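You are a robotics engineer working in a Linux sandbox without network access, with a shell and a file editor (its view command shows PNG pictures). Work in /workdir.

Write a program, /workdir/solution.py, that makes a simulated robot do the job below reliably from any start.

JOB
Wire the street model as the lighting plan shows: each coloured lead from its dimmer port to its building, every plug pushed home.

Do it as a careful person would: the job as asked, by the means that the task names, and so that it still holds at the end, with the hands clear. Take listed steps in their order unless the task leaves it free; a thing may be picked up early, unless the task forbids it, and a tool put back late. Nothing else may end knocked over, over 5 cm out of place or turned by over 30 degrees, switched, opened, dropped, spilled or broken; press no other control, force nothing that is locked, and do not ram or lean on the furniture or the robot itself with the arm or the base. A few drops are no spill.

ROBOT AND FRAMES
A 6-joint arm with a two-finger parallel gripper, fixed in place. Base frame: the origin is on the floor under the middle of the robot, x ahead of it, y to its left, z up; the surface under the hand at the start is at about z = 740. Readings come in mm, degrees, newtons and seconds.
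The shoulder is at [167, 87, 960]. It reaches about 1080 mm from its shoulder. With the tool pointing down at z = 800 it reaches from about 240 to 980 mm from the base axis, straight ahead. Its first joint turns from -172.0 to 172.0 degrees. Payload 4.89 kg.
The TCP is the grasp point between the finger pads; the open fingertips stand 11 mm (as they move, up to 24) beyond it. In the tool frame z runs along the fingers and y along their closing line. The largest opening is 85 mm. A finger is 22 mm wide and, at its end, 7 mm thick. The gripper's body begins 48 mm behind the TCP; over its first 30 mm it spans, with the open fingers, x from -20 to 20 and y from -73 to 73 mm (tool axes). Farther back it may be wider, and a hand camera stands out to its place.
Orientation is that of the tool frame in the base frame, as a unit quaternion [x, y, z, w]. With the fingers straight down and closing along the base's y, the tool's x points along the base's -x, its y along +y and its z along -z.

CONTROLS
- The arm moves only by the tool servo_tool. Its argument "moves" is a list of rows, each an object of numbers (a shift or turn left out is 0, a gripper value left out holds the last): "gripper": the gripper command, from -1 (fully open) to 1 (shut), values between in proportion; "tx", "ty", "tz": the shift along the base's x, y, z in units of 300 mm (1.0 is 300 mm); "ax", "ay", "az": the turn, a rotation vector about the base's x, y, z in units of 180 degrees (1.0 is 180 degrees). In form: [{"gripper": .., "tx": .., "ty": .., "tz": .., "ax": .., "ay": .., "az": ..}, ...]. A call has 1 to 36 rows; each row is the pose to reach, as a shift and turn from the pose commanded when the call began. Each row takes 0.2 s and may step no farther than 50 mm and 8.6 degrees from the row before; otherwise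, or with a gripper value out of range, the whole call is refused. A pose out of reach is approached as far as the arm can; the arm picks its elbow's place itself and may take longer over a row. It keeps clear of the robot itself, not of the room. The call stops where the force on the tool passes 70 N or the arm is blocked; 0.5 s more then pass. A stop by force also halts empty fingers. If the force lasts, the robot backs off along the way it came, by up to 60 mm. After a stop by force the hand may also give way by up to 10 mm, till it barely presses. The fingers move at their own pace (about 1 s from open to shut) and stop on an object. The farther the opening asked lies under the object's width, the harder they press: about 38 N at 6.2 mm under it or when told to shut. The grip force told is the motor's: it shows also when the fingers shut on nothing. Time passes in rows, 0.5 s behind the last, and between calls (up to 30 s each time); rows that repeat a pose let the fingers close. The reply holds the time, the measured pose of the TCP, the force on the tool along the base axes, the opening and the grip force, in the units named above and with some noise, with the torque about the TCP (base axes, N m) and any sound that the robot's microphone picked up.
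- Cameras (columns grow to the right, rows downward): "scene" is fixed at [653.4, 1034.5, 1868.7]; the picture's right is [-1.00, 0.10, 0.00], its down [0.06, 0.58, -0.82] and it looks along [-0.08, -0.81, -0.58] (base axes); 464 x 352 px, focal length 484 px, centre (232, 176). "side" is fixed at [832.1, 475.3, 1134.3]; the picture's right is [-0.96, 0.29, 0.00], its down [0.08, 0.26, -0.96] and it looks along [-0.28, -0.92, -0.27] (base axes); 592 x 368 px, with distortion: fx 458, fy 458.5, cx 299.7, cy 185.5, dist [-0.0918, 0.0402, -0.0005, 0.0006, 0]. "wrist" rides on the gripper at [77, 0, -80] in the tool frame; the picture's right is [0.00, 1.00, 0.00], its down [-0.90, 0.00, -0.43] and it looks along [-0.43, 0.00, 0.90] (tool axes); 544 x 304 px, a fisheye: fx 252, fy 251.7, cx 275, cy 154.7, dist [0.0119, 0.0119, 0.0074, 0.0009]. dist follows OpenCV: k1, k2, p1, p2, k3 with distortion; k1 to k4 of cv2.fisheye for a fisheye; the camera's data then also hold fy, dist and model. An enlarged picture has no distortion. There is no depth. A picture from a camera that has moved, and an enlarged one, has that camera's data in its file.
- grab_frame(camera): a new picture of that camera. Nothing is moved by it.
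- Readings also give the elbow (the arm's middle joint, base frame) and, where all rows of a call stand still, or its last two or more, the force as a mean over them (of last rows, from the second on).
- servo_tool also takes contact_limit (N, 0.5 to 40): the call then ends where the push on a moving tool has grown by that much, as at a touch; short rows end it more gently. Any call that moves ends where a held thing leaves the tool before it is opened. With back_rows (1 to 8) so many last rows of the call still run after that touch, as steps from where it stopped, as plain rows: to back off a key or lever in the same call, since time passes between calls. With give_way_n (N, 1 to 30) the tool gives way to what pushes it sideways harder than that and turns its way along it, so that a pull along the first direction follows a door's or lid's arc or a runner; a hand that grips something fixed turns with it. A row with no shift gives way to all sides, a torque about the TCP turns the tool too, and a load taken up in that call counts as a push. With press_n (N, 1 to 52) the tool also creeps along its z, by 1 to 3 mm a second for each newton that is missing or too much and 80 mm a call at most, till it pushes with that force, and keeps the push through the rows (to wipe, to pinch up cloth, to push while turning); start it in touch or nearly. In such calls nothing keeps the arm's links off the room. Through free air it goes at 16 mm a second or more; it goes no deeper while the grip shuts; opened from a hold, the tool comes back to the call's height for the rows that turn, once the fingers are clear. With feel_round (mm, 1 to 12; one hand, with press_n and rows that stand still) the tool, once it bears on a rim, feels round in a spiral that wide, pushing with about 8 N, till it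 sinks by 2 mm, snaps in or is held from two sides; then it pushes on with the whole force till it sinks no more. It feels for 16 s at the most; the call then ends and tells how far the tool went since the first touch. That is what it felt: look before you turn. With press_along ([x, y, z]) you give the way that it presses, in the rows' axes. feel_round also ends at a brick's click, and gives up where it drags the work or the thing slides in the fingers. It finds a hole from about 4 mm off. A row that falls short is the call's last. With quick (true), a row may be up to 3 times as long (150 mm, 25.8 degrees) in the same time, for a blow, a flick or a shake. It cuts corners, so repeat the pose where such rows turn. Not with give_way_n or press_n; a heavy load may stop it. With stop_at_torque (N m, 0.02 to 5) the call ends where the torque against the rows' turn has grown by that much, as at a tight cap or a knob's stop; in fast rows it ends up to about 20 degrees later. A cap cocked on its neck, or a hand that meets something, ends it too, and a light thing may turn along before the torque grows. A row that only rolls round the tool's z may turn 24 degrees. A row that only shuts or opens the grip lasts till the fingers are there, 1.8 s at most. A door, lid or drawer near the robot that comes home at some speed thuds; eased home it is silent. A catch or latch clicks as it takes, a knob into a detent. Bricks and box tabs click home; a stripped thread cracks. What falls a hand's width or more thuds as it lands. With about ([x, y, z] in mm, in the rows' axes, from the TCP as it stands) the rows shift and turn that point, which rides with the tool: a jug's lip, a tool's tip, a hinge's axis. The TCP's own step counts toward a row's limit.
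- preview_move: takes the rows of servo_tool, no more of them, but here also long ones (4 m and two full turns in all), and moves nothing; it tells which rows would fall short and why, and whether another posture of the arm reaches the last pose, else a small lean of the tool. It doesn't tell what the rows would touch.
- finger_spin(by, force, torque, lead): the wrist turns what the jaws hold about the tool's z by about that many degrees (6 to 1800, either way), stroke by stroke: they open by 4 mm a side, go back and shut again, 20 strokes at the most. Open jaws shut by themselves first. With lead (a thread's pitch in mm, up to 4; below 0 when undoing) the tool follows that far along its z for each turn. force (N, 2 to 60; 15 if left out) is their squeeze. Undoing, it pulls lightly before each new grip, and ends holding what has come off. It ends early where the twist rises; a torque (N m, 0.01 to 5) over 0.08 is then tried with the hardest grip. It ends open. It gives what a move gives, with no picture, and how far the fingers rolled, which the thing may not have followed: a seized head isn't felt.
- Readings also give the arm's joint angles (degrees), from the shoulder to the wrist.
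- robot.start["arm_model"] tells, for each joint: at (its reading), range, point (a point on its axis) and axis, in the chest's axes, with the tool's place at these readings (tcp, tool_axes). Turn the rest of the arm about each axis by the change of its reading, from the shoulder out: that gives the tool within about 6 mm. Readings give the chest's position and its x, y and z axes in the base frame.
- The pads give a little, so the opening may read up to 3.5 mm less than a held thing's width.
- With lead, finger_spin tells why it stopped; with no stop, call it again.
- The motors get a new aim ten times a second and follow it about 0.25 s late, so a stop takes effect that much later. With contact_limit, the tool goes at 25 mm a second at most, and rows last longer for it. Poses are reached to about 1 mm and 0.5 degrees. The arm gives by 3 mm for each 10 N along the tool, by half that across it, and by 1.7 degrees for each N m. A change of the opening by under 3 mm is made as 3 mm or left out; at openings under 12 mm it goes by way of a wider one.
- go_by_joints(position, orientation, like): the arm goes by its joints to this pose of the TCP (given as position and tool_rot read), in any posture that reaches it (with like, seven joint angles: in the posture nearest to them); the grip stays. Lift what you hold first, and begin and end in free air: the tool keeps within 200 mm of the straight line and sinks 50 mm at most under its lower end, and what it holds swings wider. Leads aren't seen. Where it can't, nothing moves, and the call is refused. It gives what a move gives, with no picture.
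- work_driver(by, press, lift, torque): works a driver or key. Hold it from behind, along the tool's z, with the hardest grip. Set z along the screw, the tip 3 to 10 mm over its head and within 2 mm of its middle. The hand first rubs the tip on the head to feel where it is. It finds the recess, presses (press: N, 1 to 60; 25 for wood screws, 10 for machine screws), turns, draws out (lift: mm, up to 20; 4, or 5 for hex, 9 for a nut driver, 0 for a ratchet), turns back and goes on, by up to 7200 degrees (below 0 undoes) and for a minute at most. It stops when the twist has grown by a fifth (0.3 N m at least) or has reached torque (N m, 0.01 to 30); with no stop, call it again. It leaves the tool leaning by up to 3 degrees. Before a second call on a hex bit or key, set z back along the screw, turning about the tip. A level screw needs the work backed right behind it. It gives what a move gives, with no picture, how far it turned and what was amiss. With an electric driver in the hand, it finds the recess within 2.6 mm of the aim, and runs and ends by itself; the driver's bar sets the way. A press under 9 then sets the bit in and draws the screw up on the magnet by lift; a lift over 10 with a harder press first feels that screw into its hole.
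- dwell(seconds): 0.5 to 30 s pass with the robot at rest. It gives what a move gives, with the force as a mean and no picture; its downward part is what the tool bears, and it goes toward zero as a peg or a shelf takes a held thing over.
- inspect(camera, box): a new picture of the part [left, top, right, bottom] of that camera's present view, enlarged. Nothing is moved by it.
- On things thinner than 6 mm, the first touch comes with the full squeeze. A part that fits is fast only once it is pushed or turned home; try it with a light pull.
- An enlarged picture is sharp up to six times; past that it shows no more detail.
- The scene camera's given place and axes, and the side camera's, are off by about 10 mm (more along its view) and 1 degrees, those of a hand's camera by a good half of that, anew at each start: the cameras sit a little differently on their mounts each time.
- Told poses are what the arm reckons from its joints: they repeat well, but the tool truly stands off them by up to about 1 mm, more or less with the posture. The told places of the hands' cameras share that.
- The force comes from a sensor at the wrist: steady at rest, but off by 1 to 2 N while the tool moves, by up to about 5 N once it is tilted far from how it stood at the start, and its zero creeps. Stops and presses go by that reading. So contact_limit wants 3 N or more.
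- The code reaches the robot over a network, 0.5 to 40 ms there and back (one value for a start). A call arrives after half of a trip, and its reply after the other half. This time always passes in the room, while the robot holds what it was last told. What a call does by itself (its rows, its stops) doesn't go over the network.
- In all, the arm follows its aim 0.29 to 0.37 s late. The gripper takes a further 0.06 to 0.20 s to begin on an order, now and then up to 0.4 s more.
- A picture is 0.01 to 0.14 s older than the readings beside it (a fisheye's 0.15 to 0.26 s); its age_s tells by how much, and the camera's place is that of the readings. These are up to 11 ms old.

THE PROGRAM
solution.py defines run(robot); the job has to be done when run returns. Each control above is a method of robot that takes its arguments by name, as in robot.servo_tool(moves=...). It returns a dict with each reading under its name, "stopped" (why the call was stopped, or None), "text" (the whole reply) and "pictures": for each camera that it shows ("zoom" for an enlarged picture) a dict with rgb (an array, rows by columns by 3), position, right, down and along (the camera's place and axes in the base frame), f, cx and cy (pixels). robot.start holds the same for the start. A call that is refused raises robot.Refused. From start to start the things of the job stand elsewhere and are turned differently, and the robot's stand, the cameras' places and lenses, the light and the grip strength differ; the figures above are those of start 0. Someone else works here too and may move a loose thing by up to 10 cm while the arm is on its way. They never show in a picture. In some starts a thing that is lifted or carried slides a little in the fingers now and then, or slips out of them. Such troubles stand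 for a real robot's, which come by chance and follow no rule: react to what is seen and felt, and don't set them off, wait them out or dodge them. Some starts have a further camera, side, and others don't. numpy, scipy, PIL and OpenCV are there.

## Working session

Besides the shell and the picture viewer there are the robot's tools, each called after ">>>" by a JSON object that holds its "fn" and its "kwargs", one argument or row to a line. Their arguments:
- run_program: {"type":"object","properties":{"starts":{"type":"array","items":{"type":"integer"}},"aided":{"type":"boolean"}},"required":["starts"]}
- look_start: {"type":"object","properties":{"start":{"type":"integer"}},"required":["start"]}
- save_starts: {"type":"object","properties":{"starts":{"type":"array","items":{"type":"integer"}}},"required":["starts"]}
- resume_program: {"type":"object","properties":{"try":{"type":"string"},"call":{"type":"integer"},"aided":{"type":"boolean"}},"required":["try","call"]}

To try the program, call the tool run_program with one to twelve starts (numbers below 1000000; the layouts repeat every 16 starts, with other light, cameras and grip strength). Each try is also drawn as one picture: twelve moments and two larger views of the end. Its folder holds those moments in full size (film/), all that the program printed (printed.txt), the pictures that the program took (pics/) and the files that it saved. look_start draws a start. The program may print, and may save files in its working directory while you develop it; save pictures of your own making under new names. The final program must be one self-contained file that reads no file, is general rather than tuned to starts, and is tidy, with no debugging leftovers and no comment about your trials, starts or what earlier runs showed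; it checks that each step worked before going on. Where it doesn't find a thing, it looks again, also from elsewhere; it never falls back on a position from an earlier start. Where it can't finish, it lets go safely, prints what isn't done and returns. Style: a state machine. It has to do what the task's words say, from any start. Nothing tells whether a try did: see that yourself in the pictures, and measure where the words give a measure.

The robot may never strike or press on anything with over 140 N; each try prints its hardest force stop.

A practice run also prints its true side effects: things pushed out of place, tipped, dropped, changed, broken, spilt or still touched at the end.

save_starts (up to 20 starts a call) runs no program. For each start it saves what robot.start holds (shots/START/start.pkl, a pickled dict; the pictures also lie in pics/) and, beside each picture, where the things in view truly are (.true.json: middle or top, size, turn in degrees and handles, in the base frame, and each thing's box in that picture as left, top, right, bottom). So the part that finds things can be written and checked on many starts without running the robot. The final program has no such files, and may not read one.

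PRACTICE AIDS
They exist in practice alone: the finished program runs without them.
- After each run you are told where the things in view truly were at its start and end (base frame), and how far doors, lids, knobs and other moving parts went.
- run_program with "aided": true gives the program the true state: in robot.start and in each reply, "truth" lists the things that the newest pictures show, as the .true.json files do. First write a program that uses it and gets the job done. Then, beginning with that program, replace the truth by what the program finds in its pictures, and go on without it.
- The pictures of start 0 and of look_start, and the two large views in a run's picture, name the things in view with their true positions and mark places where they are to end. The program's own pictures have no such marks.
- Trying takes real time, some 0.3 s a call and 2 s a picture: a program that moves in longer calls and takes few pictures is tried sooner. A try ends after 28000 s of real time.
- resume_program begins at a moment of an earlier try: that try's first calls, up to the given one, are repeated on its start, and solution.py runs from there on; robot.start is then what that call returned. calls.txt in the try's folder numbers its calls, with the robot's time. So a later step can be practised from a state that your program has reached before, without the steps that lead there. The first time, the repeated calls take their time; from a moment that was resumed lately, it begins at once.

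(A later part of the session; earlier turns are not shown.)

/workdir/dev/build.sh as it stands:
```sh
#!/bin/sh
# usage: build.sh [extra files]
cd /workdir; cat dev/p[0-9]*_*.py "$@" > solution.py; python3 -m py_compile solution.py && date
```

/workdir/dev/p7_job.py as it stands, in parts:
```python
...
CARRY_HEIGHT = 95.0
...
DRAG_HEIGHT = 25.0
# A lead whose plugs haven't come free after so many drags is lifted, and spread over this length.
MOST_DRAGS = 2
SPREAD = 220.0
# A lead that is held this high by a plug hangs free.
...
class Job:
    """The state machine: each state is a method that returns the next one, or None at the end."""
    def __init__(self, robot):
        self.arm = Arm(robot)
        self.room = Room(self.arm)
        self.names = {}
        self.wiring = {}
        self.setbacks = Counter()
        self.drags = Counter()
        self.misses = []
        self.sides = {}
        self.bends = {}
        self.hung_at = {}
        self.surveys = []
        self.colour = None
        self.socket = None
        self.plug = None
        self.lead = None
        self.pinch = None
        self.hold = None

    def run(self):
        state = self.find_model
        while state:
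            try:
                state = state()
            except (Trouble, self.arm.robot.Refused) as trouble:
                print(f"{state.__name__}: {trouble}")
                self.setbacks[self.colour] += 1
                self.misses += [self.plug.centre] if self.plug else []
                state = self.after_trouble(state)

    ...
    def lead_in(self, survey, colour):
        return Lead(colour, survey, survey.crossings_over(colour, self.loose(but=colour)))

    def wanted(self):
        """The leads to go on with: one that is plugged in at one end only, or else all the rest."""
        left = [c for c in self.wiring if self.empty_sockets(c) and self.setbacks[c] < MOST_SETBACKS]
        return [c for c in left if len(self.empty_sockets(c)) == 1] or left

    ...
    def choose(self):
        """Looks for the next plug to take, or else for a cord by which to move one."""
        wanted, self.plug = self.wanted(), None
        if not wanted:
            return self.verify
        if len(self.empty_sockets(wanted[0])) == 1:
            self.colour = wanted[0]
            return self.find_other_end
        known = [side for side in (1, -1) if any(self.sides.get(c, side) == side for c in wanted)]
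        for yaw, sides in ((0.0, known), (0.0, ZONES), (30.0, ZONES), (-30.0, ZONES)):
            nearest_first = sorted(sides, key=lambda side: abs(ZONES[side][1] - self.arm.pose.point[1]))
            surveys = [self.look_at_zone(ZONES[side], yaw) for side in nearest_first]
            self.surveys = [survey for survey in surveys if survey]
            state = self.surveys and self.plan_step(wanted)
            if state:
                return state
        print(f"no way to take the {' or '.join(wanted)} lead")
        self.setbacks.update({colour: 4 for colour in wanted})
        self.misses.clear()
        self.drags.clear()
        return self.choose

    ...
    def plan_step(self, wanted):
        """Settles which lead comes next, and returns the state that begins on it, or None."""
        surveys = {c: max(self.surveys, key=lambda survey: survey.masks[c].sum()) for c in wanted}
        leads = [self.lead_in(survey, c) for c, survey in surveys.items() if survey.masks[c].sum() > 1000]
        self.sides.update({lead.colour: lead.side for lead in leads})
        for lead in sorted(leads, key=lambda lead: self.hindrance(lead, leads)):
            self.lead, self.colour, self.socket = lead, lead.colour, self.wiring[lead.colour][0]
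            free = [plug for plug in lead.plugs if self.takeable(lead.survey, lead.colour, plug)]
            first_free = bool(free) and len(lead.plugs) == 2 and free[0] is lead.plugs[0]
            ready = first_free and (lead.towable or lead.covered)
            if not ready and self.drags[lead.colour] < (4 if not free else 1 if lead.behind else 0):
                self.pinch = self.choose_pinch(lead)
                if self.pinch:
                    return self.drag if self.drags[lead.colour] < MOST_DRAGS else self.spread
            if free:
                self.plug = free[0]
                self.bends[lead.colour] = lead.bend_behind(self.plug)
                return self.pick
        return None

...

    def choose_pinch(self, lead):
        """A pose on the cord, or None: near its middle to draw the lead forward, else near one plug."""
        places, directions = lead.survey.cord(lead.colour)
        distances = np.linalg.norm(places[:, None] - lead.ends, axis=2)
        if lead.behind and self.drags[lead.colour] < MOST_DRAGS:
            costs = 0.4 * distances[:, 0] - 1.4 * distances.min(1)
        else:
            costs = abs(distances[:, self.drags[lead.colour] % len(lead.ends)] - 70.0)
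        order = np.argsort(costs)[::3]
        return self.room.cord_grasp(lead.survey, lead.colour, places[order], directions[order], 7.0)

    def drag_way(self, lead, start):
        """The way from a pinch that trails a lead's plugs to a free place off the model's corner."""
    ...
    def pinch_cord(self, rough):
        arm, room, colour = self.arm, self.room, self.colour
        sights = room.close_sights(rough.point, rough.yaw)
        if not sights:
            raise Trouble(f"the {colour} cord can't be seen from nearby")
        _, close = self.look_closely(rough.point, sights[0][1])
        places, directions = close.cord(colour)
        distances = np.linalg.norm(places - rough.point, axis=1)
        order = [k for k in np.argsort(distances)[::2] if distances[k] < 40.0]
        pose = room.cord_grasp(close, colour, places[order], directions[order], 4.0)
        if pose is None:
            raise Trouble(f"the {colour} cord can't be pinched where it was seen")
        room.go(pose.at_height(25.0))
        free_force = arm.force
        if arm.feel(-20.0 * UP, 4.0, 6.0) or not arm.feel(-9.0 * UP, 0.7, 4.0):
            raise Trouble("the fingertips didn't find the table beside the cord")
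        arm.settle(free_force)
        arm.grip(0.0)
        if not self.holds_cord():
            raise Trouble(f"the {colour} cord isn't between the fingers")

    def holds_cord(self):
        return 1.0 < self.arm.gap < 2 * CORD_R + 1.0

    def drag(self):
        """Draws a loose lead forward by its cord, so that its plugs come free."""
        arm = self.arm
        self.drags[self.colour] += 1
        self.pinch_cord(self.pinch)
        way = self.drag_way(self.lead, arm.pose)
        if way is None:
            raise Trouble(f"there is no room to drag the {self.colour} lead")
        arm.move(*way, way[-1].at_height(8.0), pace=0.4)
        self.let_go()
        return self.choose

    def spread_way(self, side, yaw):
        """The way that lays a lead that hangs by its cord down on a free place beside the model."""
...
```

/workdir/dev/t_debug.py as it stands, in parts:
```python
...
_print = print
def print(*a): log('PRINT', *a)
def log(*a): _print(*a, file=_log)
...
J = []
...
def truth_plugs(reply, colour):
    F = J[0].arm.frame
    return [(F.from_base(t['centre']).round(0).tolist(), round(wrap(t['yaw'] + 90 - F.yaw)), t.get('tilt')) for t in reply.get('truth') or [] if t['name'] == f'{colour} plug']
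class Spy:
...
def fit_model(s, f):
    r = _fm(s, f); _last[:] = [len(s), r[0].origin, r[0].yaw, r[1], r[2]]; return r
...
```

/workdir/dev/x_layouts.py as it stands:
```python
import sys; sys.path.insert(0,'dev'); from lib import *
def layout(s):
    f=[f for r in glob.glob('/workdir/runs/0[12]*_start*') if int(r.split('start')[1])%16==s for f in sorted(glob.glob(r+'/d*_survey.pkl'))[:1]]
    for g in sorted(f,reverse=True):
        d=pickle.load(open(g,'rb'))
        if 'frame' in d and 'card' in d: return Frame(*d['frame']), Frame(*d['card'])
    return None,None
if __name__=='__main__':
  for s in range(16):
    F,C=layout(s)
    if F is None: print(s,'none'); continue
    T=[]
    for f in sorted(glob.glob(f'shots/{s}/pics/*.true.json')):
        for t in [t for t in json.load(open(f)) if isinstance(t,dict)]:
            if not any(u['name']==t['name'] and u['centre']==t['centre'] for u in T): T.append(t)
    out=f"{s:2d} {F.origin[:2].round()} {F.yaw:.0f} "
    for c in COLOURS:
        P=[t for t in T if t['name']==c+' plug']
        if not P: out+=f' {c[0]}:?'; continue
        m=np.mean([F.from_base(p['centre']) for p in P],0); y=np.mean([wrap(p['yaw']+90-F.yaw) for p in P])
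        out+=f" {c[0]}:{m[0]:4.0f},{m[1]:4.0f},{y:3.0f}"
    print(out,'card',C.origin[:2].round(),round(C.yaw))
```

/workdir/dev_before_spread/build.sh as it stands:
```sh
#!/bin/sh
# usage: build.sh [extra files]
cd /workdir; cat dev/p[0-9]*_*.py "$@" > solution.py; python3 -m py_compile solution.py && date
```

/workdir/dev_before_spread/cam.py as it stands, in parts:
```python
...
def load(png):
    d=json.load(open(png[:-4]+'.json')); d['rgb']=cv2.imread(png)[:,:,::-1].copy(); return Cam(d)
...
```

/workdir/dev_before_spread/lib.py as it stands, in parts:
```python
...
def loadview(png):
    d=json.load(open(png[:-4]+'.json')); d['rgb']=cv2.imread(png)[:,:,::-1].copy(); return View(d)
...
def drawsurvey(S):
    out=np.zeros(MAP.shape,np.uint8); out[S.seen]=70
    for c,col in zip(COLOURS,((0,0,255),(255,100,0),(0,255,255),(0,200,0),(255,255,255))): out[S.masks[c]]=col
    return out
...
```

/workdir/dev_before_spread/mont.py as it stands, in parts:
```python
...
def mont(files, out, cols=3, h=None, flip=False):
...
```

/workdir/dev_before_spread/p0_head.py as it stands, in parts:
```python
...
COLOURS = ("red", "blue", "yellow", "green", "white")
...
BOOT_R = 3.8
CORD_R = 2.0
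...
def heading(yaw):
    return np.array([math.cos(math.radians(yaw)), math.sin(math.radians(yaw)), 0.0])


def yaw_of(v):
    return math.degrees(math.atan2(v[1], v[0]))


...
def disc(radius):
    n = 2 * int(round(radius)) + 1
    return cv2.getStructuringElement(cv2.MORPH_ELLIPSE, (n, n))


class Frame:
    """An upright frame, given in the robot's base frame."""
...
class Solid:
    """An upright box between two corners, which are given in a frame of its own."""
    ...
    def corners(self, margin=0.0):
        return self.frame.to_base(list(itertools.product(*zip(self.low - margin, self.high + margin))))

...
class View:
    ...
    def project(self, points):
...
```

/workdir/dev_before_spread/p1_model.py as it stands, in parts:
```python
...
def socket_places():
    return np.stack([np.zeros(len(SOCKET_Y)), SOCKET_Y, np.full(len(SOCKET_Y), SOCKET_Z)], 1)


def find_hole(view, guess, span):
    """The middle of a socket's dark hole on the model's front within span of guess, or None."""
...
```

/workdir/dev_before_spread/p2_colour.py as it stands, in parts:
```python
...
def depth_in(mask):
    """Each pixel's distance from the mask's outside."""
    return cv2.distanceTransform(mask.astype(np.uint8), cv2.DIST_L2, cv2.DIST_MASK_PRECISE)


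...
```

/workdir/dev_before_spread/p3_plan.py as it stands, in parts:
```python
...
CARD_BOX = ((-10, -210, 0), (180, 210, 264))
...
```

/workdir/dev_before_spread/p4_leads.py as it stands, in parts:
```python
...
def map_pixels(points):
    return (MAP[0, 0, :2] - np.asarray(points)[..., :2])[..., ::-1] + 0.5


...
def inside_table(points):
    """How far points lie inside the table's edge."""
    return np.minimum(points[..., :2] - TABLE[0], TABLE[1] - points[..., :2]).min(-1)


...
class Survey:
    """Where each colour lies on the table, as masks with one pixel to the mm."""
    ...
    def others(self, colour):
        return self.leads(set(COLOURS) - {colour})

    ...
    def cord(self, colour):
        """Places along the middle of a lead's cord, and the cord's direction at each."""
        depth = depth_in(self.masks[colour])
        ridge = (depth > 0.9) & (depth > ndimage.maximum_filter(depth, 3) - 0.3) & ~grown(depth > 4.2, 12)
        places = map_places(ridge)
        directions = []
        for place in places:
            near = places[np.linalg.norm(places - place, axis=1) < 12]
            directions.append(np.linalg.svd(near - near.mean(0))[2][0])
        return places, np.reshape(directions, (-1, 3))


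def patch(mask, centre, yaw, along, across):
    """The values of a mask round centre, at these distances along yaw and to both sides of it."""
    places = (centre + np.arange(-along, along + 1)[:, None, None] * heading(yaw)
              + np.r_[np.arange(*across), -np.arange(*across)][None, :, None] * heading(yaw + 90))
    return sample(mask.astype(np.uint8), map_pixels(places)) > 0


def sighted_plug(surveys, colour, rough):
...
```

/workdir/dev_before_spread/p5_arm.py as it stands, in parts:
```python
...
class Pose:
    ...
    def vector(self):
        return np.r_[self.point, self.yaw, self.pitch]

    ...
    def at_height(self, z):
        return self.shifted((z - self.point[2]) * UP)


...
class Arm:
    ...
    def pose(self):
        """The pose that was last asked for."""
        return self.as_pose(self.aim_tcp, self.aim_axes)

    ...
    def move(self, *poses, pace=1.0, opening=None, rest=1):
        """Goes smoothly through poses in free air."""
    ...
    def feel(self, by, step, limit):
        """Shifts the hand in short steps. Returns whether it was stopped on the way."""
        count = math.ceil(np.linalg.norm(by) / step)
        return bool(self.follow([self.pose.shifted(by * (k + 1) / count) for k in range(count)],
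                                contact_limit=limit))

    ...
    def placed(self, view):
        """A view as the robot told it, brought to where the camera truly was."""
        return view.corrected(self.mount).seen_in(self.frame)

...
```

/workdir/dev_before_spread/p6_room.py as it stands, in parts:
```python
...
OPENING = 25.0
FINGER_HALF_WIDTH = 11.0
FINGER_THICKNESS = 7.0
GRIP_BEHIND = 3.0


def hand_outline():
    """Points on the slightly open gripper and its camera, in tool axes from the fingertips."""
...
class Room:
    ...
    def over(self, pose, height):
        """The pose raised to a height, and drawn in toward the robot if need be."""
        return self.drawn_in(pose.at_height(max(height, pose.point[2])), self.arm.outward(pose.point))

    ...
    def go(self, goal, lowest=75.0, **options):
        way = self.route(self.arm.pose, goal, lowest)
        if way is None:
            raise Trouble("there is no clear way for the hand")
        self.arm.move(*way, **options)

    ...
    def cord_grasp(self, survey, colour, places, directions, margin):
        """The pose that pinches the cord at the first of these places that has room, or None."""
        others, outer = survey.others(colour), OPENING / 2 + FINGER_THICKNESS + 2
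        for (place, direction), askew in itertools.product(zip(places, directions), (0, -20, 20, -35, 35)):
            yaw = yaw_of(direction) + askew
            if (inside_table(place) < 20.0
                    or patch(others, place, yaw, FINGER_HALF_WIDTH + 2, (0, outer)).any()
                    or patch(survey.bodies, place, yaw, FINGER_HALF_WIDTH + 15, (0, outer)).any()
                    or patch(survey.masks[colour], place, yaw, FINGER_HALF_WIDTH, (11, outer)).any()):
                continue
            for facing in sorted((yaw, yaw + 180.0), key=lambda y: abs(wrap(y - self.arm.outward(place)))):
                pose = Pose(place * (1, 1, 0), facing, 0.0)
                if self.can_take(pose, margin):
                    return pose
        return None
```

```bash
cd /workdir && head -c 300 shots/0/pics/000_scene.true.json; echo; sed -i "s|for t in \[t for t in json.load(open(f)) if isinstance(t,dict)\]:|for t in json.load(open(f))['things']:|" dev/x_layouts.py && python3 dev/x_layouts.py
```

```text
{"time_s": 0.0, "things": [{"name": "red model lead", "centre": [199.0, -564.0, 743.0], "corners": [[271.0, -643.0, 747.0], [172.0, -480.0, 742.0], [140.0, -496.0, 742.0], [233.0, -665.0, 747.0]], "top_z": 747.0, "box": [280, 149, 319, 175]}, {"name": "red plug", "centre": [282.0, -662.0, 747.0], "s
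 0 [ 487. -390.] -45  r:  42,-359,-14 b: 164, 274, 30 y: 138,-285,-23 g: 226, 352,  1 w:  64,-499, 20 card [244.   9.] -8
 1 [ 629. -388.] -45  r: 206,-372, 31 b:  67, 323, 11 y:  12,-253,-32 g: 124, 451,  6 w:  28,-438,-29 card [236.  36.] -16
 2 [ 593. -283.] -45  r:  76,-369, -7 b:  74, 305,-30 y: 175,-248,  9 g: 231, 401, -8 w:  95,-461, 12 card [264.  67.] 16
 3 [ 558. -458.] -45  r: 262,-270, 15 b: 144, 315,-21 y:  93,-287,-29 g:  77, 427, 36 w: 172,-466,-25 card [242. -32.] 11
 4 [ 488. -388.] -45  r: 212,-364, 14 b:  66, 336,-35 y:  41,-278, -6 g: 161, 339, 29 w: 184,-469,-40 card [217.  65.] -15
 5 [ 487. -389.] -45  r: 250,-357,  3 b: 122, 307, 19 y: 133,-248,-13 g: 205, 366, -8 w: 136,-445, 15 card [281. -26.] -16
 6 [ 559. -461.] -45  r:  15,-368,-16 b: 138, 332, 12 y: 134,-285, 16 g:  57, 471, 23 w: 177,-459,-20 card [202.  21.] 6
 7 [ 629. -390.] -45  r: 209,-363, 13 b: 224, 301,-25 y: 149,-276,-31 g: 156, 394, 34 w: 103,-437, 24 card [233.   3.] 15
 8 [ 592. -425.] -45  r: 229,-348,-18 b:  90, 309,-15 y: 174,-211,-12 g: 199, 311, -1 w:  14,-459, -7 card [263.   7.] 10
 9 [ 665. -353.] -45  r:  63,-360, -9 b: 204, 333, 32 y: 109,-276,  4 g: 118, 425,  2 w: 202,-445, -6 card [ 240. -106.] -11
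10 [ 593. -353.] -45  r: 253,-240,-26 b:  64, 320, -3 y:  66,-283, 18 g: 134, 421,  8 w: 156,-457, 22 card [254.  26.] 16
11 [ 487. -389.] -45  r: 213,-338,  0 b: 105, 323, 35 y: 108,-284, -1 g: 168, 464, -8 w:  40,-491, -7 card [257.  89.] 10
12 [ 593. -423.] -45  r: 255,-289, 11 b: 165, 296, 16 y: 101,-275,-23 g:  71, 424, 14 w: 196,-341, 36 card [247.  82.] 3
13 [ 522. -353.] -45  r: 235,-352,-13 b: 156, 322,-30 y: 150,-323, 36 g:  81, 432,  1 w:  77,-455,-21 card [218. -41.] 5
14 [ 488. -389.] -45  r:  74,-361,  2 b:  68, 306, -4 y:  86,-249, 25 g: 199, 415,  4 w: 152,-492,-18 card [209.   8.] 1
15 [ 595. -494.] -45  r:  85,-370, -6 b:  59, 320,-22 y:  98,-255, 17 g:   6, 449,-18 w:  53,-456, 12 card [259. -86.] 15
```

```bash
cd /workdir && python3 - <<'E'
import re
def sub(f,a,b):
    s=open(f).read(); assert s.count(a)==1,(f,a,s.count(a)); open(f,'w').write(s.replace(a,b))
sub('dev/p6_room.py','''        others, outer = survey.others(colour), OPENING / 2 + FINGER_THICKNESS + 2
        for (place, direction), askew in itertools.product(zip(places, directions), (0, -20, 20, -35, 35)):
            yaw = yaw_of(direction) + askew
            if (inside_table(place) < 20.0
                    or patch(others, place, yaw, FINGER_HALF_WIDTH + 2, (0, outer)).any()
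                    or patch(survey.bodies, place, yaw, FINGER_HALF_WIDTH + 15, (0, outer)).any()
''','''        others, outer = survey.others(colour), OPENING / 2 + FINGER_THICKNESS + 2
        for (middle, direction), (askew, aside) in itertools.product(zip(places, directions), PINCHES):
            yaw = yaw_of(direction) + askew
            place = middle + aside * heading(yaw + 90.0)
            if (inside_table(place) < 8.0
                    or patch(others, place, yaw, FINGER_HALF_WIDTH + 2, (0, outer)).any()
                    or patch(survey.bodies, place, yaw, FINGER_HALF_WIDTH + 4, (0, outer)).any()
''')
sub('dev/p6_room.py','''GRIP_BEHIND = 3.0
''','''GRIP_BEHIND = 3.0
# The ways to set the fingers round a cord, as (turn, shift to the side).
PINCHES = ((0, 0), (-20, 0), (20, 0), (-35, 0), (35, 0), (0, -7), (0, 7))
''')
sub('dev/p4_leads.py','''        return places, np.reshape(directions, (-1, 3))
''','''        return places, np.reshape(directions, (-1, 3))

    def tightness(self, colour, places):
        """By how many mm these places on a cord lie too near other cords, plugs or the table's edge."""
        columns, rows = map_pixels(places).astype(int).T
        room = depth_in(~(self.others(colour) | self.bodies))[rows, columns]
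        own = cv2.filter2D(self.masks[colour].astype(np.float32), -1, disc(12))[rows, columns]
        doubled = own > 1.4 * np.percentile(own, 30)
        return np.maximum(28.0 - np.minimum(room, inside_table(places)), 0.0) + 10.0 * doubled
''')
f='dev/p7_job.py'
sub(f,'''# A lead whose plugs haven't come free after so many drags is lifted, and spread over this length.
MOST_DRAGS = 2
SPREAD''','''# A lead whose plugs a drag doesn't free is lifted by its cord, and spread over this length.
SPREAD''')
sub(f,'''        self.drags = Counter()
''','''        self.pinches = Counter()
        self.dragged = set()
''')
sub(f,'''                self.misses += [self.plug.centre] if self.plug else []
''','''                self.misses += [self.plug.centre] if self.plug else [self.pinch.point] if self.pinch else []
''')
sub(f,'''        wanted, self.plug = self.wanted(), None
''','''        wanted, self.plug, self.pinch = self.wanted(), None, None
''')
sub(f,'''        self.drags.clear()
''','''        self.pinches.clear()
''')
sub(f,'''            if not ready and self.drags[lead.colour] < (4 if not free else 1 if lead.behind else 0):
                self.pinch = self.choose_pinch(lead)
                if self.pinch:
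                    return self.drag if self.drags[lead.colour] < MOST_DRAGS else self.spread
''','''            if not ready and self.pinches[lead.colour] < (4 if not free else 1 if lead.behind else 0):
                by_middle = lead.behind and lead.colour not in self.dragged
                self.pinch = self.choose_pinch(lead, by_middle)
                if self.pinch:
                    return self.drag if by_middle else self.spread
''')
sub(f,'''    def choose_pinch(self, lead):
        """A pose on the cord, or None: near its middle to draw the lead forward, else near one plug."""
        places, directions = lead.survey.cord(lead.colour)
        distances = np.linalg.norm(places[:, None] - lead.ends, axis=2)
        if lead.behind and self.drags[lead.colour] < MOST_DRAGS:
            costs = 0.4 * distances[:, 0] - 1.4 * distances.min(1)
        else:
            costs = abs(distances[:, self.drags[lead.colour] % len(lead.ends)] - 70.0)
        order''','''    def choose_pinch(self, lead, by_middle):
        """A pose on the cord, near its middle or else near one plug; or None."""
        places, directions = lead.survey.cord(lead.colour)
        if not len(places):
            return None
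        distances = np.linalg.norm(places[:, None] - lead.ends, axis=2)
        if by_middle:
            costs = 0.4 * distances[:, 0] - 1.4 * distances.min(1)
        else:
            costs = abs(distances[:, self.pinches[lead.colour] % len(lead.ends)] - 70.0)
        costs += 10.0 * lead.survey.tightness(lead.colour, places)
        costs += 150.0 * sum(np.linalg.norm(places - miss, axis=1) < 25.0 for miss in self.misses)
        order''')
sub(f,'''        arm, room, colour = self.arm, self.room, self.colour
        sights = room.close_sights''','''        arm, room, colour = self.arm, self.room, self.colour
        self.pinches[colour] += 1
        sights = room.close_sights''')
sub(f,'''        return 1.0 < self.arm.gap < 2 * CORD_R + 1.0
''','''        """Whether the fingers hold one strand of cord or two."""
        return 1.0 < self.arm.gap < 3 * BOOT_R
''')
sub(f,'''        self.drags[self.colour] += 1
        self.pinch_cord(self.pinch)
        way = self.drag_way''','''        self.pinch_cord(self.pinch)
        self.dragged.add(self.colour)
        way = self.drag_way''')
sub(f,'''        self.drags[self.colour] += 1
        self.pinch_cord(self.pinch)
        self.lay_out''','''        self.pinch_cord(self.pinch)
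        self.lay_out''')
E
grep -n "drags\|MOST_DRAGS" dev/p*.py; nproc; free -g | head -2
```

```text
2
               total        used        free      shared  buff/cache   available
Mem:               3           0           3           0           0           3
```

```bash
cd /workdir && cat > dev/x_replay.py <<'E'
import sys; sys.path.insert(0,'dev'); from lib import *
import time
P='runs/032_start2015/pics/%03d_zoom.png'
class Fake:
    Refused=KeyError
    start=pickle.load(open('/workdir/shots/15/start.pkl','rb'))
job=Job(Fake()); arm=job.arm; arm.frame=Frame((595,-494,740),-45)
S=[]
for k,n in enumerate((8,10,13,15,18,20,23,25)):
    t=loadview(P%n); v=arm.placed(t)
    H=[find_hole(v,p,15.0 if k<2 else 7.0) for p in socket_places()]
    S+=[(t,i,v.project(h)) for i,h in enumerate(H) if h is not None]
    arm.frame,arm.mount,m=fit_model(S,arm.frame)
print(arm.frame.origin,arm.frame.yaw,arm.mount,m)
job.room.card=Solid(*CARD_BOX,Frame((259,-86,0),15))
job.wiring={c:(3+k,b) for k,(c,b) in enumerate(zip(COLOURS,(1,8,0,9,2)))}
base={s:c for c in ('blue','green','white') for s in job.wiring[c]}
ims=[]
for ns,close,dragged,want in (((255,256,257,258),261,set(),['red','yellow']),((296,297,298,299),302,set(),['red']),((311,312,313,314),317,{'red'},['red']),((388,389,390,391),None,{'red'},['red'])):
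    job.room.filled=dict(base); job.dragged=dragged
    scr=[s.corners(3.0) for s in job.room.solids]
    sv=Survey([arm.placed(loadview(P%n)) for n in ns],scr); job.surveys=[sv]; job.plug=job.pinch=None
    t=time.time(); st=job.plan_step(want)
    print(ns,st and st.__name__,job.colour,job.pinch and job.pinch.vector,job.plug,[(p.centre,round(yaw_of(p.axis))) for p in job.lead.plugs],round(time.time()-t,1))
    im=drawsurvey(sv)
    if job.pinch:
        p=job.pinch
        for s in (-1,1):
            c=[p.point+a*heading(p.yaw)+s*b*heading(p.yaw+90) for a,b in ((-11,12.5),(11,12.5),(11,19.5),(-11,19.5))]
            cv2.fillConvexPoly(im,map_pixels(np.array(c)).astype(np.int32),(255,0,255))
        if st.__name__=='spread': w=job.spread_way(job.lead.side,p.yaw); print('  way',w and (w[0].vector,w[-1].point))
        else: w=job.drag_way(job.lead,p); print('  way',w and w[-1].vector)
    ims.append(im[80:,800:1250])
mont(ims,'/tmp/m1.png',4)
E
python3 dev/x_replay.py
```

```text
[ 593.8 -494.3  740.4] -44.993336023580405 [-0.7  4.9 -2.7 -0.3  0.1  0.2] 0.20764153777585384
(255, 256, 257, 258) drag yellow [-104.  -337.     0.   296.9    0. ] None [(array([  84.7, -232. ,    7. ]), 24), (array([ 118.5, -271.8,    7. ]), 16)] 0.2
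  way [-250.  -355.    25.   289.5    0. ]
(296, 297, 298, 299) drag red [  49.5 -259.6    0.    68.6    0. ] None [(array([ 205., -406.,    7.]), -36), (array([ 125.5, -441.8,    7. ]), -88)] 0.2
  way [-270.  -235.    25.   107.1    0. ]
(311, 312, 313, 314) spread red [-131.  -269.     0.   334.7    0. ] None [(array([ -60.4, -274.7,    7. ]), -4), (array([ -78.3, -296.6,    7. ]), -32)] 0.2
  way (array([   0. , -295. ,  400. ,  334.7,    0. ]), array([  -0., -515.,   25.]))
(388, 389, 390, 391) spread red [-150.  -294.     0.    22.8    0. ] None [(array([-107.1, -274.7,    7. ]), 16), (array([-111.1, -292.6,    7. ]), 4)] 0.2
  way (array([ -40. , -295. ,  400. ,   22.8,    0. ]), array([ -40., -515.,   25.]))
```

View /tmp/m1.png

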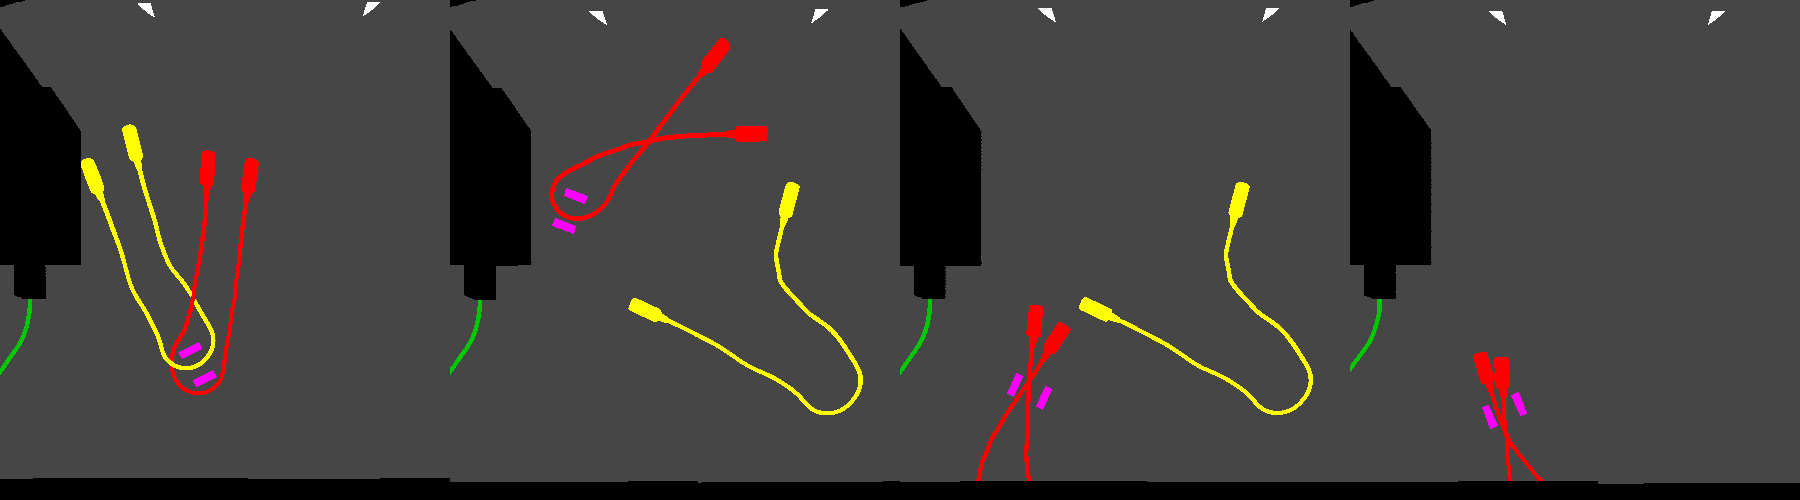

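```bash
cd /workdir && cat > /tmp/dbg.py <<'E'
src=open('dev/x_replay.py').read().split('ims=[]')[0]; exec(src)
job.room.filled=dict(base)
scr=[s.corners(3.0) for s in job.room.solids]
sv=Survey([arm.placed(loadview(P%n)) for n in (255,256,257,258)],scr); job.surveys=[sv]
lead=job.lead_in(sv,'yellow')
places,dirs=sv.cord('yellow'); d=np.linalg.norm(places[:,None]-lead.ends,axis=2)
c0=0.4*d[:,0]-1.4*d.min(1); t=sv.tightness('yellow',places); c=c0+10*t
for k in np.argsort(c)[:200:6]:
    p=job.room.cord_grasp(sv,'yellow',places[k:k+1],dirs[k:k+1],7.0)
    print(places[k][:2],round(c0[k]),round(t[k],1),round(c[k]),p and p.vector)
E
python3 /tmp/dbg.py
```

```text
[ 593.8 -494.3  740.4] -44.993336023580405 [-0.7  4.9 -2.7 -0.3  0.1  0.2] 0.20764153777585384
[-104. -337.] -216 4.0 -176 [-104.  -337.     0.   296.9    0. ]
[-104. -339.] -217 5.4 -163 None
[ -63. -291.] -159 0.0 -159 [ -63.  -291.     0.    26.7    0. ]
[ -60. -289.] -156 0.0 -156 [ -60.  -289.     0.    26.9    0. ]
[ -58. -289.] -154 0.0 -154 [ -58.  -289.     0.    27.5    0. ]
[ -56. -288.] -151 0.0 -151 [ -56. -288.    0.   28.    0.]
[ -54. -286.] -149 0.0 -149 [ -54.  -286.     0.    28.8    0. ]
[-102. -341.] -216 7.0 -146 None
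[ -49. -283.] -143 0.0 -143 [ -49.  -283.     0.    30.7    0. ]
[ -47. -282.] -141 0.0 -141 [ -47.  -282.     0.    31.4    0. ]
[ -44. -280.] -137 0.0 -137 [ -44.  -280.     0.    31.8    0. ]
[ -42. -279.] -135 0.0 -135 [ -42.  -279.     0.    31.5    0. ]
[-106. -333.] -216 8.4 -132 None
[ -37. -277.] -130 0.0 -130 [ -37. -277.    0.   30.    0.]
[ -35. -275.] -127 0.0 -127 [ -35.  -275.     0.    28.6    0. ]
[ -69. -294.] -166 4.1 -124 [ -69.  -294.     0.    25.2    0. ]
[ -30. -272.] -122 0.0 -122 [ -30.  -272.     0.    24.8    0. ]
[ -27. -272.] -119 0.0 -119 [ -27.  -272.     0.    23.1    0. ]
[-100. -344.] -216 10.0 -116 None
[  -2. -308.] -115 0.1 -114 [  -2.  -308.     0.    27.1    0. ]
[ -22. -269.] -113 0.0 -113 [ -22.  -269.     0.    18.7    0. ]
[   1. -306.] -112 0.0 -112 [   1.  -306.     0.    24.4    0. ]
[   3. -306.] -110 0.0 -110 [   3.  -306.     0.    23.1    0. ]
[   4. -305.] -109 0.0 -109 [   4.  -305.     0.    22.6    0. ]
[ -98. -345.] -215 10.7 -107 None
[ -66. -348.] -190 8.4 -107 None
[   8. -304.] -105 0.0 -105 [   8.  -304.     0.    21.3    0. ]
[ -72. -295.] -169 6.5 -104 [ -72.  -295.     0.    43.8    0. ]
[ -12. -266.] -103 0.0 -103 [ -12.  -266.     0.    35.6    0. ]
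[  12. -303.] -102 0.0 -102 [  12.  -303.     0.    20.6    0. ]
[ -10. -265.] -100 0.0 -100 [ -10.  -265.     0.    35.4    0. ]
[  14. -302.] -100 0.0 -100 [  14.  -302.     0.    19.5    0. ]
[  -8. -265.] -98 0.0 -98 [  -8.  -265.     0.    35.5    0. ]
[  -7. -265.] -98 0.0 -98 [  -7.  -265.     0.    35.4    0. ]
```

```bash
cd /workdir && sed -i 's/costs += 10.0 \* lead.survey.tightness/costs += 20.0 * lead.survey.tightness/' dev/p7_job.py && python3 - <<'E'
import pickle, numpy as np
s=pickle.load(open('/workdir/shots/15/start.pkl','rb'))
am={k:np.array(v).tolist() if not isinstance(v,str) else v for k,v in s['arm_model'].items()}
open('/workdir/dev/t_resume.py','w').write(f'''
# ---- resume in start 2015
def run(robot):
    spy = Spy(robot)
    start = dict(robot.start); start.update(robot.grab_frame(camera='wrist')); start['arm_model'] = {am!r}
    start.setdefault('chest position', {list(map(float,s['chest position']))!r})
    spy.start = start
    job = Job(spy); J.append(job)
    job.arm.frame = Frame((593.8, -494.3, 740.4), -44.99); job.arm.mount = np.array([-0.7, 4.9, -2.7, -0.3, 0.1, 0.2]) if 0 else np.array(MOUNT)
    job.room.card = Solid(*CARD_BOX, Frame((259, -86, 0), 15))
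    job.wiring = {{c: (3 + k, b) for k, (c, b) in enumerate(zip(COLOURS, (1, 8, 0, 9, 2)))}}
    job.room.filled = {{s: c for c in DONE for s in job.wiring[c]}}
    job.dragged = set(DRAGGED)
    job.find_model = job.choose
    try: job.run()
    except Exception:
        log(traceback.format_exc()); _print('CRASH', traceback.format_exc()[-300:])
    _print('filled', len(job.room.filled), dict(job.setbacks))
''')
E
cat > /tmp/dbg.py <<'E'
src=open('dev/x_replay.py').read().split('ims=[]')[0]; exec(src)
open('/workdir/dev/t_resume.py','a').write(f"MOUNT = {arm.mount.tolist()}\n")
s=open('/workdir/dev/t_resume.py').read().replace("Frame((593.8, -494.3, 740.4), -44.99)",f"Frame({arm.frame.origin.tolist()}, {arm.frame.yaw})")
open('/workdir/dev/t_resume.py','w').write(s)
E
python3 /tmp/dbg.py; echo "DONE = ('blue','green','white','yellow'); DRAGGED = ['red']" > /tmp/t_a.py; dev/build.sh dev/t_debug.py dev/t_resume.py /tmp/t_a.py; sed -n '338,346p' runs/032_start2015/calls.txt
```

```text
[ 593.8 -494.3  740.4] -44.993336023580405 [-0.7  4.9 -2.7 -0.3  0.1  0.2] 0.20764153777585384
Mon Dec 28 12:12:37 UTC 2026
338 637.3 s servo_tool
339 640.4 s servo_tool
340 640.4 s inspect
341 645.9 s servo_tool
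342 645.9 s inspect
343 645.9 s inspect
344 646.0 s inspect
345 646.0 s inspect
346 648.0 s servo_tool
```

>>> {"fn": "resume_program", "kwargs": {
  "try": "runs/032_start2015",
  "call": 339,
  "aided": true
}}

```text
start 2015: the program ran to its end; ended at 2066 s after 550 calls; force stops 0; side effects: none; picture: runs/033_start2015/film.png
truly, at the start (base frame, mm): red model lead middle [318.0, -715.0, 744.0]; red plug middle [411.0, -804.0, 747.0], turned -138.0 degrees; red plug middle [377.0, -829.0, 747.0], turned -144.0 degrees; blue model lead middle [813.0, -193.0, 743.0]; blue plug middle [882.0, -301.0, 747.0], turned -157.0 degrees; blue plug middle [842.0, -318.0, 747.0], turned -157.0 degrees; yellow model lead middle [369.0, -692.0, 744.0]; yellow plug middle [487.0, -718.0, 747.0], turned -114.0 degrees; yellow plug middle [481.0, -770.0, 747.0], turned -121.0 degrees; green model lead middle [859.0, -68.0, 743.0]; green plug middle [936.0, -171.0, 747.0], turned -153.0 degrees; green plug middle [897.0, -191.0, 747.0], turned -153.0 degrees; white model lead middle [204.0, -784.0, 743.0]; white plug middle [322.0, -836.0, 747.0], turned -123.0 degrees; white plug middle [298.0, -872.0, 747.0], turned -123.0 degrees
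truly, at the end (base frame, mm): red model lead middle [516.0, -511.0, 787.0]; red plug middle [429.0, -553.0, 755.0], turned 96.0 degrees; red plug middle [634.0, -433.0, 777.0], turned -134.0 degrees; blue model lead middle [474.0, -450.0, 757.0]; blue plug middle [494.0, -574.0, 778.0], turned -136.0 degrees; blue plug middle [608.0, -459.0, 778.0], turned -134.0 degrees; yellow model lead middle [607.0, -338.0, 760.0]; yellow plug middle [583.0, -484.0, 778.0], turned -136.0 degrees; yellow plug middle [754.0, -312.0, 778.0], turned -133.0 degrees; green model lead middle [437.0, -474.0, 757.0]; green plug middle [452.0, -615.0, 778.0], turned -136.0 degrees; green plug middle [558.0, -510.0, 778.0], turned -135.0 degrees; white model lead middle [532.0, -394.0, 757.0]; white plug middle [533.0, -535.0, 778.0], turned -136.0 degrees; white plug middle [672.0, -394.0, 777.0], turned -132.0 degrees; lighting plan middle [792.0, -777.0, 872.0], turned -119.0 degrees
filled 9 {'red': 12}
```

```bash
cd /workdir && cut -c1-230 runs/033_start2015/log.txt | grep -v "^    #\|eased" | head -90
```

```text
choose #0 t=640 None None at [ -0. 242. 210.   0. -11.] gap 24.4
  survey d1 4 {}
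  survey d2 4 {'red': [([-111.0, -294.0], 0), ([-106.0, -275.0], 16)]}
  hindrance red 0.0
spread #10 t=651 red 3 at [ -51. -400.  410.    0.    4.] gap 24.4
  spread way (array([ -40. , -295. ,  400. ,    4.2,    0. ]), array([ -40., -515.,   25.]))
  survey d3 1 {'red': [([-108.0, -293.0], 4), ([-104.0, -273.0], 16)]}
choose #25 t=700 red 3 at [ -40. -515.  110.    4.    0.] gap 25.2
  survey d4 4 {'red': [([2.0, -510.0], 4), ([-5.0, -532.0], -16)]}
  hindrance red 0.0
spread #30 t=704 red 3 at [ -51. -400.  410.    0.    4.] gap 25.2
  spread way (array([ -40. , -295. ,  400. ,    4.8,    0. ]), array([ -40., -515.,   25.]))
  survey d5 1 {'red': []}
choose #45 t=755 red 3 at [ -40. -515.  110.    5.    0.] gap 25.5
  survey d6 4 {'red': [([62.0, -480.0], 4), ([48.0, -456.0], 36)]}
  hindrance red 0.0
spread #50 t=758 red 3 at [ -51. -400.  410.    0.    4.] gap 25.5
  spread way (array([ -40. , -295. ,  400. ,  359.9,    0. ]), array([ -40., -515.,   25.]))
  survey d7 1 {'red': []}
choose #65 t=809 red 3 at [ -40. -515.  110.   -0.    0.] gap 25.2
  survey d8 4 {'red': [([32.0, -455.0], -20), ([-79.0, -330.0], 96)]}
  hindrance red 0.0
pick #70 t=813 red 3 at [ -51. -400.  410.    0.    4.] gap 25.2
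  survey d9 1 {'red': [([-79.0, -328.0], 96)]}
  survey d10 1 {'red': [([-79.0, -329.0], 96)]}
  fit (array([ -79.1, -330.8,    7. ]), 95.6, 0.0) truth [([30.0, -454.0, 7.0], -20, 90), ([-79.0, -331.0, 7.0], 96, 90)]
hoist #80 t=832 red 3 at [ -78. -334.   95.   96.    5.] gap 13.6
  lane [-125. -228.  470.] bend -1.0
carry #86 t=867 red 3 at [-73.  72.  95.  90.   5.] gap 13.6
  inhand d11 [-3.8  0.  -4.8] 4.8 centre [-38.3  72.3  38.1] truth [([-175.0, -69.0, -233.0], 158, 11), ([-40.0, 72.0, 38.0], 0, 93)]
plug_in #89 t=876 red 3 at [-42.  72.  33.  -0.   5.] gap 13.6
withdraw #100 t=891 red 3 at [-18.  72.  32.  -0.   4.] gap 13.6
  gaps {3: 0.0} [([-175.0, -72.0, -227.0], 148, 11), ([-15.0, 72.0, 37.0], 0, 92)]
choose #104 t=897 red 3 at [  1.  72. 210.  -0. -11.] gap 25.5
find_other_end #104 t=897 red 3 at [  1.  72. 210.  -0. -11.] gap 25.5
  survey d12 1 {'red': []}
  survey d13 4 {'red': []}
  survey d14 4 {}
unplug #116 t=909 red 1 at [ -51. -400.  410.    0.    4.] gap 25.5
hoist #122 t=925 red 3 at [-52.  72.  31.  -0.   5.] gap 13.6
  lane [-145.  372.  470.] bend 1
carry #129 t=968 red 3 at [-72.  72.  95. -90.   5.] gap 13.6
  inhand d15 [-3.   0.  -6.7] 5.2 centre [-38.3  71.8  36.9] truth [([113.0, 299.0, 14.0], 13, 61), ([-38.0, 72.0, 36.0], 0, 93)]
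plug_in #132 t=978 red 3 at [-41.  72.  31.  -0.   5.] gap 13.6
withdraw #142 t=992 red 3 at [-17.  72.  31.  -0.   6.] gap 13.6
  gaps {3: 0.0} [([112.0, 298.0, 14.0], 10, 61), ([-15.0, 72.0, 37.0], 0, 93)]
choose #146 t=998 red 3 at [  1.  72. 210.  -0. -11.] gap 25.2
find_other_end #146 t=998 red 3 at [  1.  72. 210.  -0. -11.] gap 25.2
  survey d16 1 {'red': []}
  survey d17 4 {'red': []}
  survey d18 4 {'red': [([116.0, 297.0], 24)]}
unplug #158 t=1011 red 1 at [-86. 430. 399.   0.   9.] gap 25.2
hoist #164 t=1026 red 3 at [-51.  72.  31.  -0.   5.] gap 13.6
  lane [-145.  372.  470.] bend 1
carry #171 t=1069 red 3 at [-72.  72.  95. -90.   5.] gap 13.6
  inhand d19 [-2.5  0.  -6.7] 5.0 centre [-39.   71.6  37.1] truth [([132.0, 278.0, 7.0], -11, 90), ([-38.0, 72.0, 36.0], 1, 95)]
plug_in #174 t=1078 red 3 at [-40.  72.  31.   0.   5.] gap 13.6
withdraw #184 t=1101 red 3 at [-17.  71.  33.   0.  -5.] gap 13.6
  gaps {3: -0.25} [([132.0, 278.0, 7.0], -11, 90), ([-15.0, 72.0, 38.0], 0, 89)]
choose #188 t=1107 red 3 at [  1.  72. 210.  -0. -11.] gap 25.5
find_other_end #188 t=1107 red 3 at [  1.  72. 210.  -0. -11.] gap 25.5
  survey d20 1 {'red': []}
  survey d21 4 {'red': []}
  survey d22 4 {'red': [([138.0, 278.0], -12)]}
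unplug #200 t=1120 red 1 at [-86. 430. 399.   0.   9.] gap 25.2
hoist #206 t=1135 red 3 at [-53.  72.  30.   0.   5.] gap 13.6
  lane [-145.  372.  470.] bend 1
carry #213 t=1178 red 3 at [-73.  72.  95. -90.   5.] gap 13.6
  inhand d23 [-3.5 -0.  -6.7] 5.4 centre [-37.7  72.1  38.1] truth [([125.0, 299.0, 14.0], 12, 61), ([-38.0, 72.0, 37.0], 1, 96)]
plug_in #216 t=1188 red 3 at [-41.  72.  31.   0.   5.] gap 13.6
withdraw #226 t=1209 red 3 at [-18.  71.  32.   1.   0.] gap 13.6
  gaps {3: -0.25} [([124.0, 298.0, 14.0], 9, 61), ([-15.0, 72.0, 38.0], 1, 90)]
choose #230 t=1214 red 3 at [  1.  72. 210.  -0. -11.] gap 25.2
find_other_end #230 t=1214 red 3 at [  1.  72. 210.  -0. -11.] gap 25.2
  survey d24 1 {'red': []}
  survey d25 4 {'red': []}
  survey d26 4 {'red': [([128.0, 296.0], 20)]}
unplug #242 t=1227 red 1 at [-86. 430. 399.   0.   9.] gap 25.2
hoist #248 t=1242 red 3 at [-52.  72.  30.  -0.   5.] gap 13.6
  lane [ -20. -158.  470.] bend 1
carry #255 t=1285 red 3 at [-72.  72.  95.  90.   5.] gap 13.6
  inhand d27 [-2.9  0.  -7.9] 5.1 centre [-39.   72.3  38.4] truth [([-45.0, -227.0, 7.0], 180, 90), ([-38.0, 72.0, 38.0], 0, 90)]
plug_in #258 t=1294 red 3 at [-41.  72.  30.   0.   5.] gap 13.6
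withdraw #266 t=1305 red 3 at [-18.  72.  30.  -0.   5.] gap 13.6
  gaps {3: 0.0} [([-44.0, -226.0, 7.0], 180, 90), ([-15.0, 72.0, 38.0], 0, 90)]
choose #270 t=1311 red 3 at [  1.  72. 210.  -0. -11.] gap 25.2
find_other_end #270 t=1311 red 3 at [  1.  72. 210.  -0. -11.] gap 25.2
  survey d28 1 {'red': [([-43.0, -226.0], 0)]}
unplug #272 t=1315 red 1 at [ -74. -228.  301.    0.   -1.] gap 25.2
hoist #278 t=1330 red 3 at [-53.  73.  31.  -0.   5.] gap 13.6
```

View /workdir/runs/033_start2015/film.png

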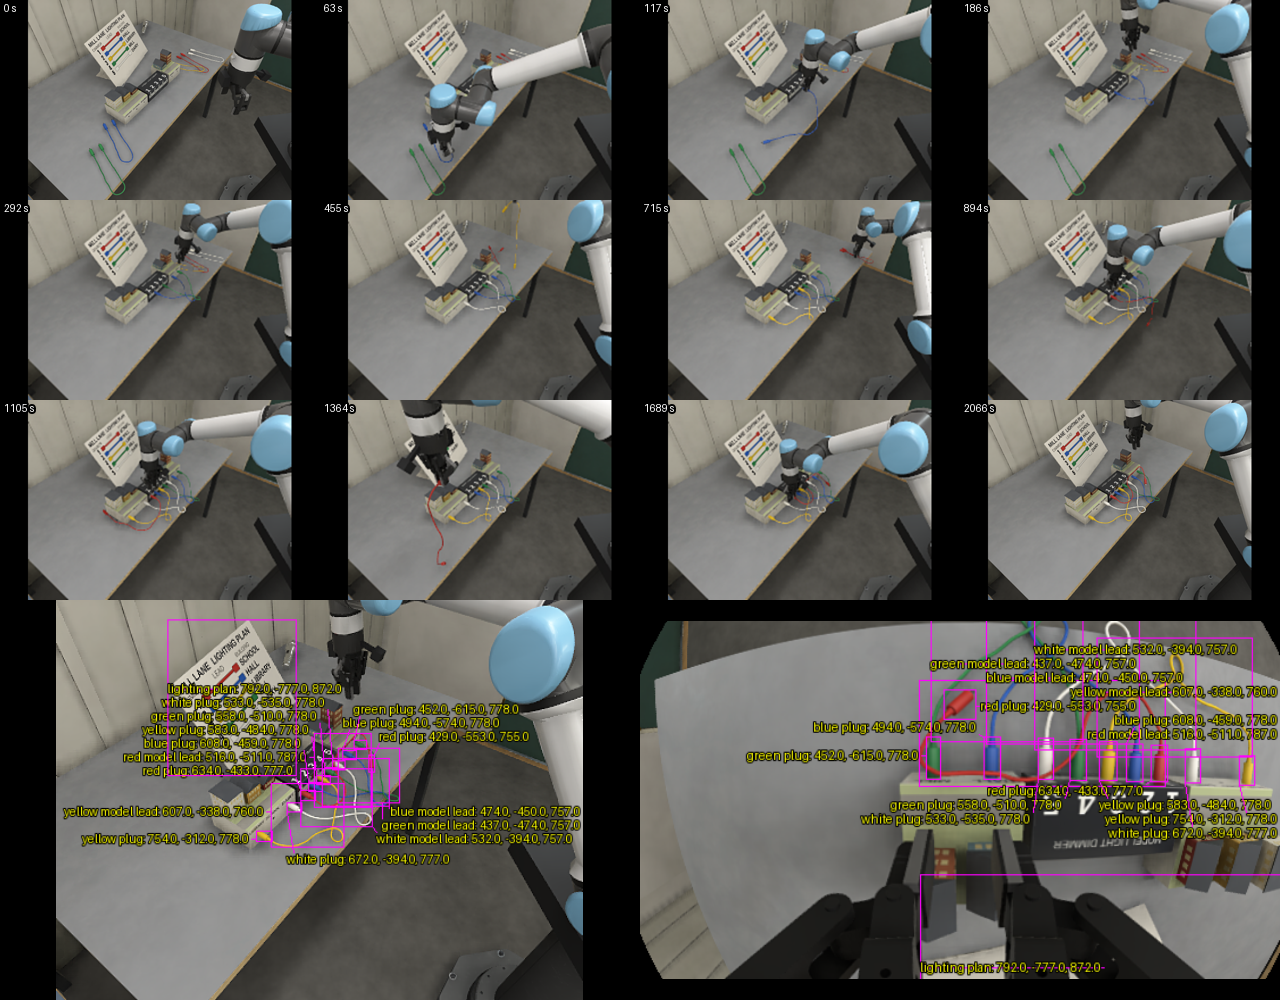

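```bash
cd /workdir && grep -n "lane\|gaps" runs/033_start2015/log.txt | cut -c1-120; cat > /tmp/t_a.py <<'E'
DONE = ('blue','green','white','yellow'); DRAGGED = ['red']
_ch = Job.choose
def choose(self):
    if 'red' not in self.sides:
        self.room.filled[3] = 'red'; self.sides['red'] = -1; self.bends['red'] = 1
    return _ch(self)
Job.choose = choose
def lay_out(self, over, way):
    arm, room, height = self.arm, self.room, way[0].point[2]
    def note(tag):
        r = arm.robot.grab_frame(camera='side'); r2 = arm.robot.grab_frame(camera='scene'); arm.robot.grab_frame(camera='wrist')
        log('   TRACE', tag, arm.pose.vector.round(), truth_plugs(r2, 'red'))
    top = room.over(over, height)
    room.go(top.at_height(190.0), CARRY_HEIGHT, pace=0.5, rest=3)
    arm.feel(top.point - arm.pose.point, 10.0, 5.0); note('top')
    room.go(way[0], height, pace=0.3, rest=5); note('0')
    arm.move(way[1], pace=0.1); note('1')
    for k in range(2, len(way)): arm.move(way[k], pace=0.35); note(k)
    raise SystemExit
Job.lay_out = lay_out
E
sed -i 's/    except Exception:/    except SystemExit: pass\n    except Exception:/' dev/t_resume.py; dev/build.sh dev/t_debug.py dev/t_resume.py /tmp/t_a.py; sed -n '442,446p' runs/033_start2015/calls.txt
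```

```text
41:  lane [-125. -228.  470.] bend -1.0
50:  gaps {3: 0.0} [([-175.0, -72.0, -227.0], 148, 11), ([-15.0, 72.0, 37.0], 0, 92)]
60:  lane [-145.  372.  470.] bend 1
69:  gaps {3: 0.0} [([112.0, 298.0, 14.0], 10, 61), ([-15.0, 72.0, 37.0], 0, 93)]
79:  lane [-145.  372.  470.] bend 1
89:  gaps {3: -0.25} [([132.0, 278.0, 7.0], -11, 90), ([-15.0, 72.0, 38.0], 0, 89)]
99:  lane [-145.  372.  470.] bend 1
109:  gaps {3: -0.25} [([124.0, 298.0, 14.0], 9, 61), ([-15.0, 72.0, 38.0], 1, 90)]
119:  lane [ -20. -158.  470.] bend 1
128:  gaps {3: 0.0} [([-44.0, -226.0, 7.0], 180, 90), ([-15.0, 72.0, 38.0], 0, 90)]
136:  lane [-145.  372.  470.] bend 1
145:  gaps {3: 0.0} [([121.0, 287.0, 7.0], -14, 90), ([-15.0, 72.0, 37.0], 0, 92)]
155:  lane [ -20. -158.  470.] bend 1
164:  gaps {3: 0.0} [([-57.0, -212.0, 14.0], -109, 60), ([-15.0, 72.0, 37.0], 0, 92)]
172:  lane [-145.  372.  470.] bend 1
181:  gaps {3: 0.0} [([116.0, 282.0, 7.0], -13, 90), ([-15.0, 72.0, 37.0], 0, 92)]
191:  lane [ -20. -158.  470.] bend 1
201:  gaps {3: 0.0} [([-96.0, -157.0, 7.0], -18, 90), ([-15.0, 72.0, 38.0], 0, 90)]
210:  lane [-145.  372.  470.] bend 1
219:  gaps {3: 0.0} [([79.0, 283.0, 7.0], -19, 90), ([-15.0, 72.0, 38.0], 0, 89)]
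227:  lane [ -20. -158.  470.] bend 1
236:  gaps {3: -0.25} [([-40.0, -208.0, 14.0], -98, 60), ([-15.0, 72.0, 38.0], 0, 90)]
244:  lane [-145.  372.  470.] bend 1
253:  gaps {3: 0.0} [([61.0, 291.0, 7.0], -13, 90), ([-15.0, 72.0, 38.0], 0, 91)]
261:  lane [ -20. -158.  470.] bend 1
270:  gaps {3: -0.25} [([-75.0, -158.0, 15.0], -129, 58), ([-15.0, 72.0, 37.0], 1, 92)]
273:  gaps {0: 0.0, 2: -0.25} [([-75.0, -158.0, 15.0], -129, 58), ([-15.0, 72.0, 37.0], 1, 92)]
274:  gaps {3: 0.0, 4: -0.25, 5: 0.0, 6: -1.5, 7: -0.25} [([-75.0, -158.0, 15.0], -129, 58), ([-15.0, 72.0, 37.0], 1, 92
275:  gaps {8: -0.25, 9: -0.25} [([-75.0, -158.0, 15.0], -129, 58), ([-15.0, 72.0, 37.0], 1, 92)]
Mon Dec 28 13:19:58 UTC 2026
442 894.4 s servo_tool
443 896.7 s servo_tool
444 896.7 s inspect
445 900.5 s servo_tool
446 900.6 s inspect
```

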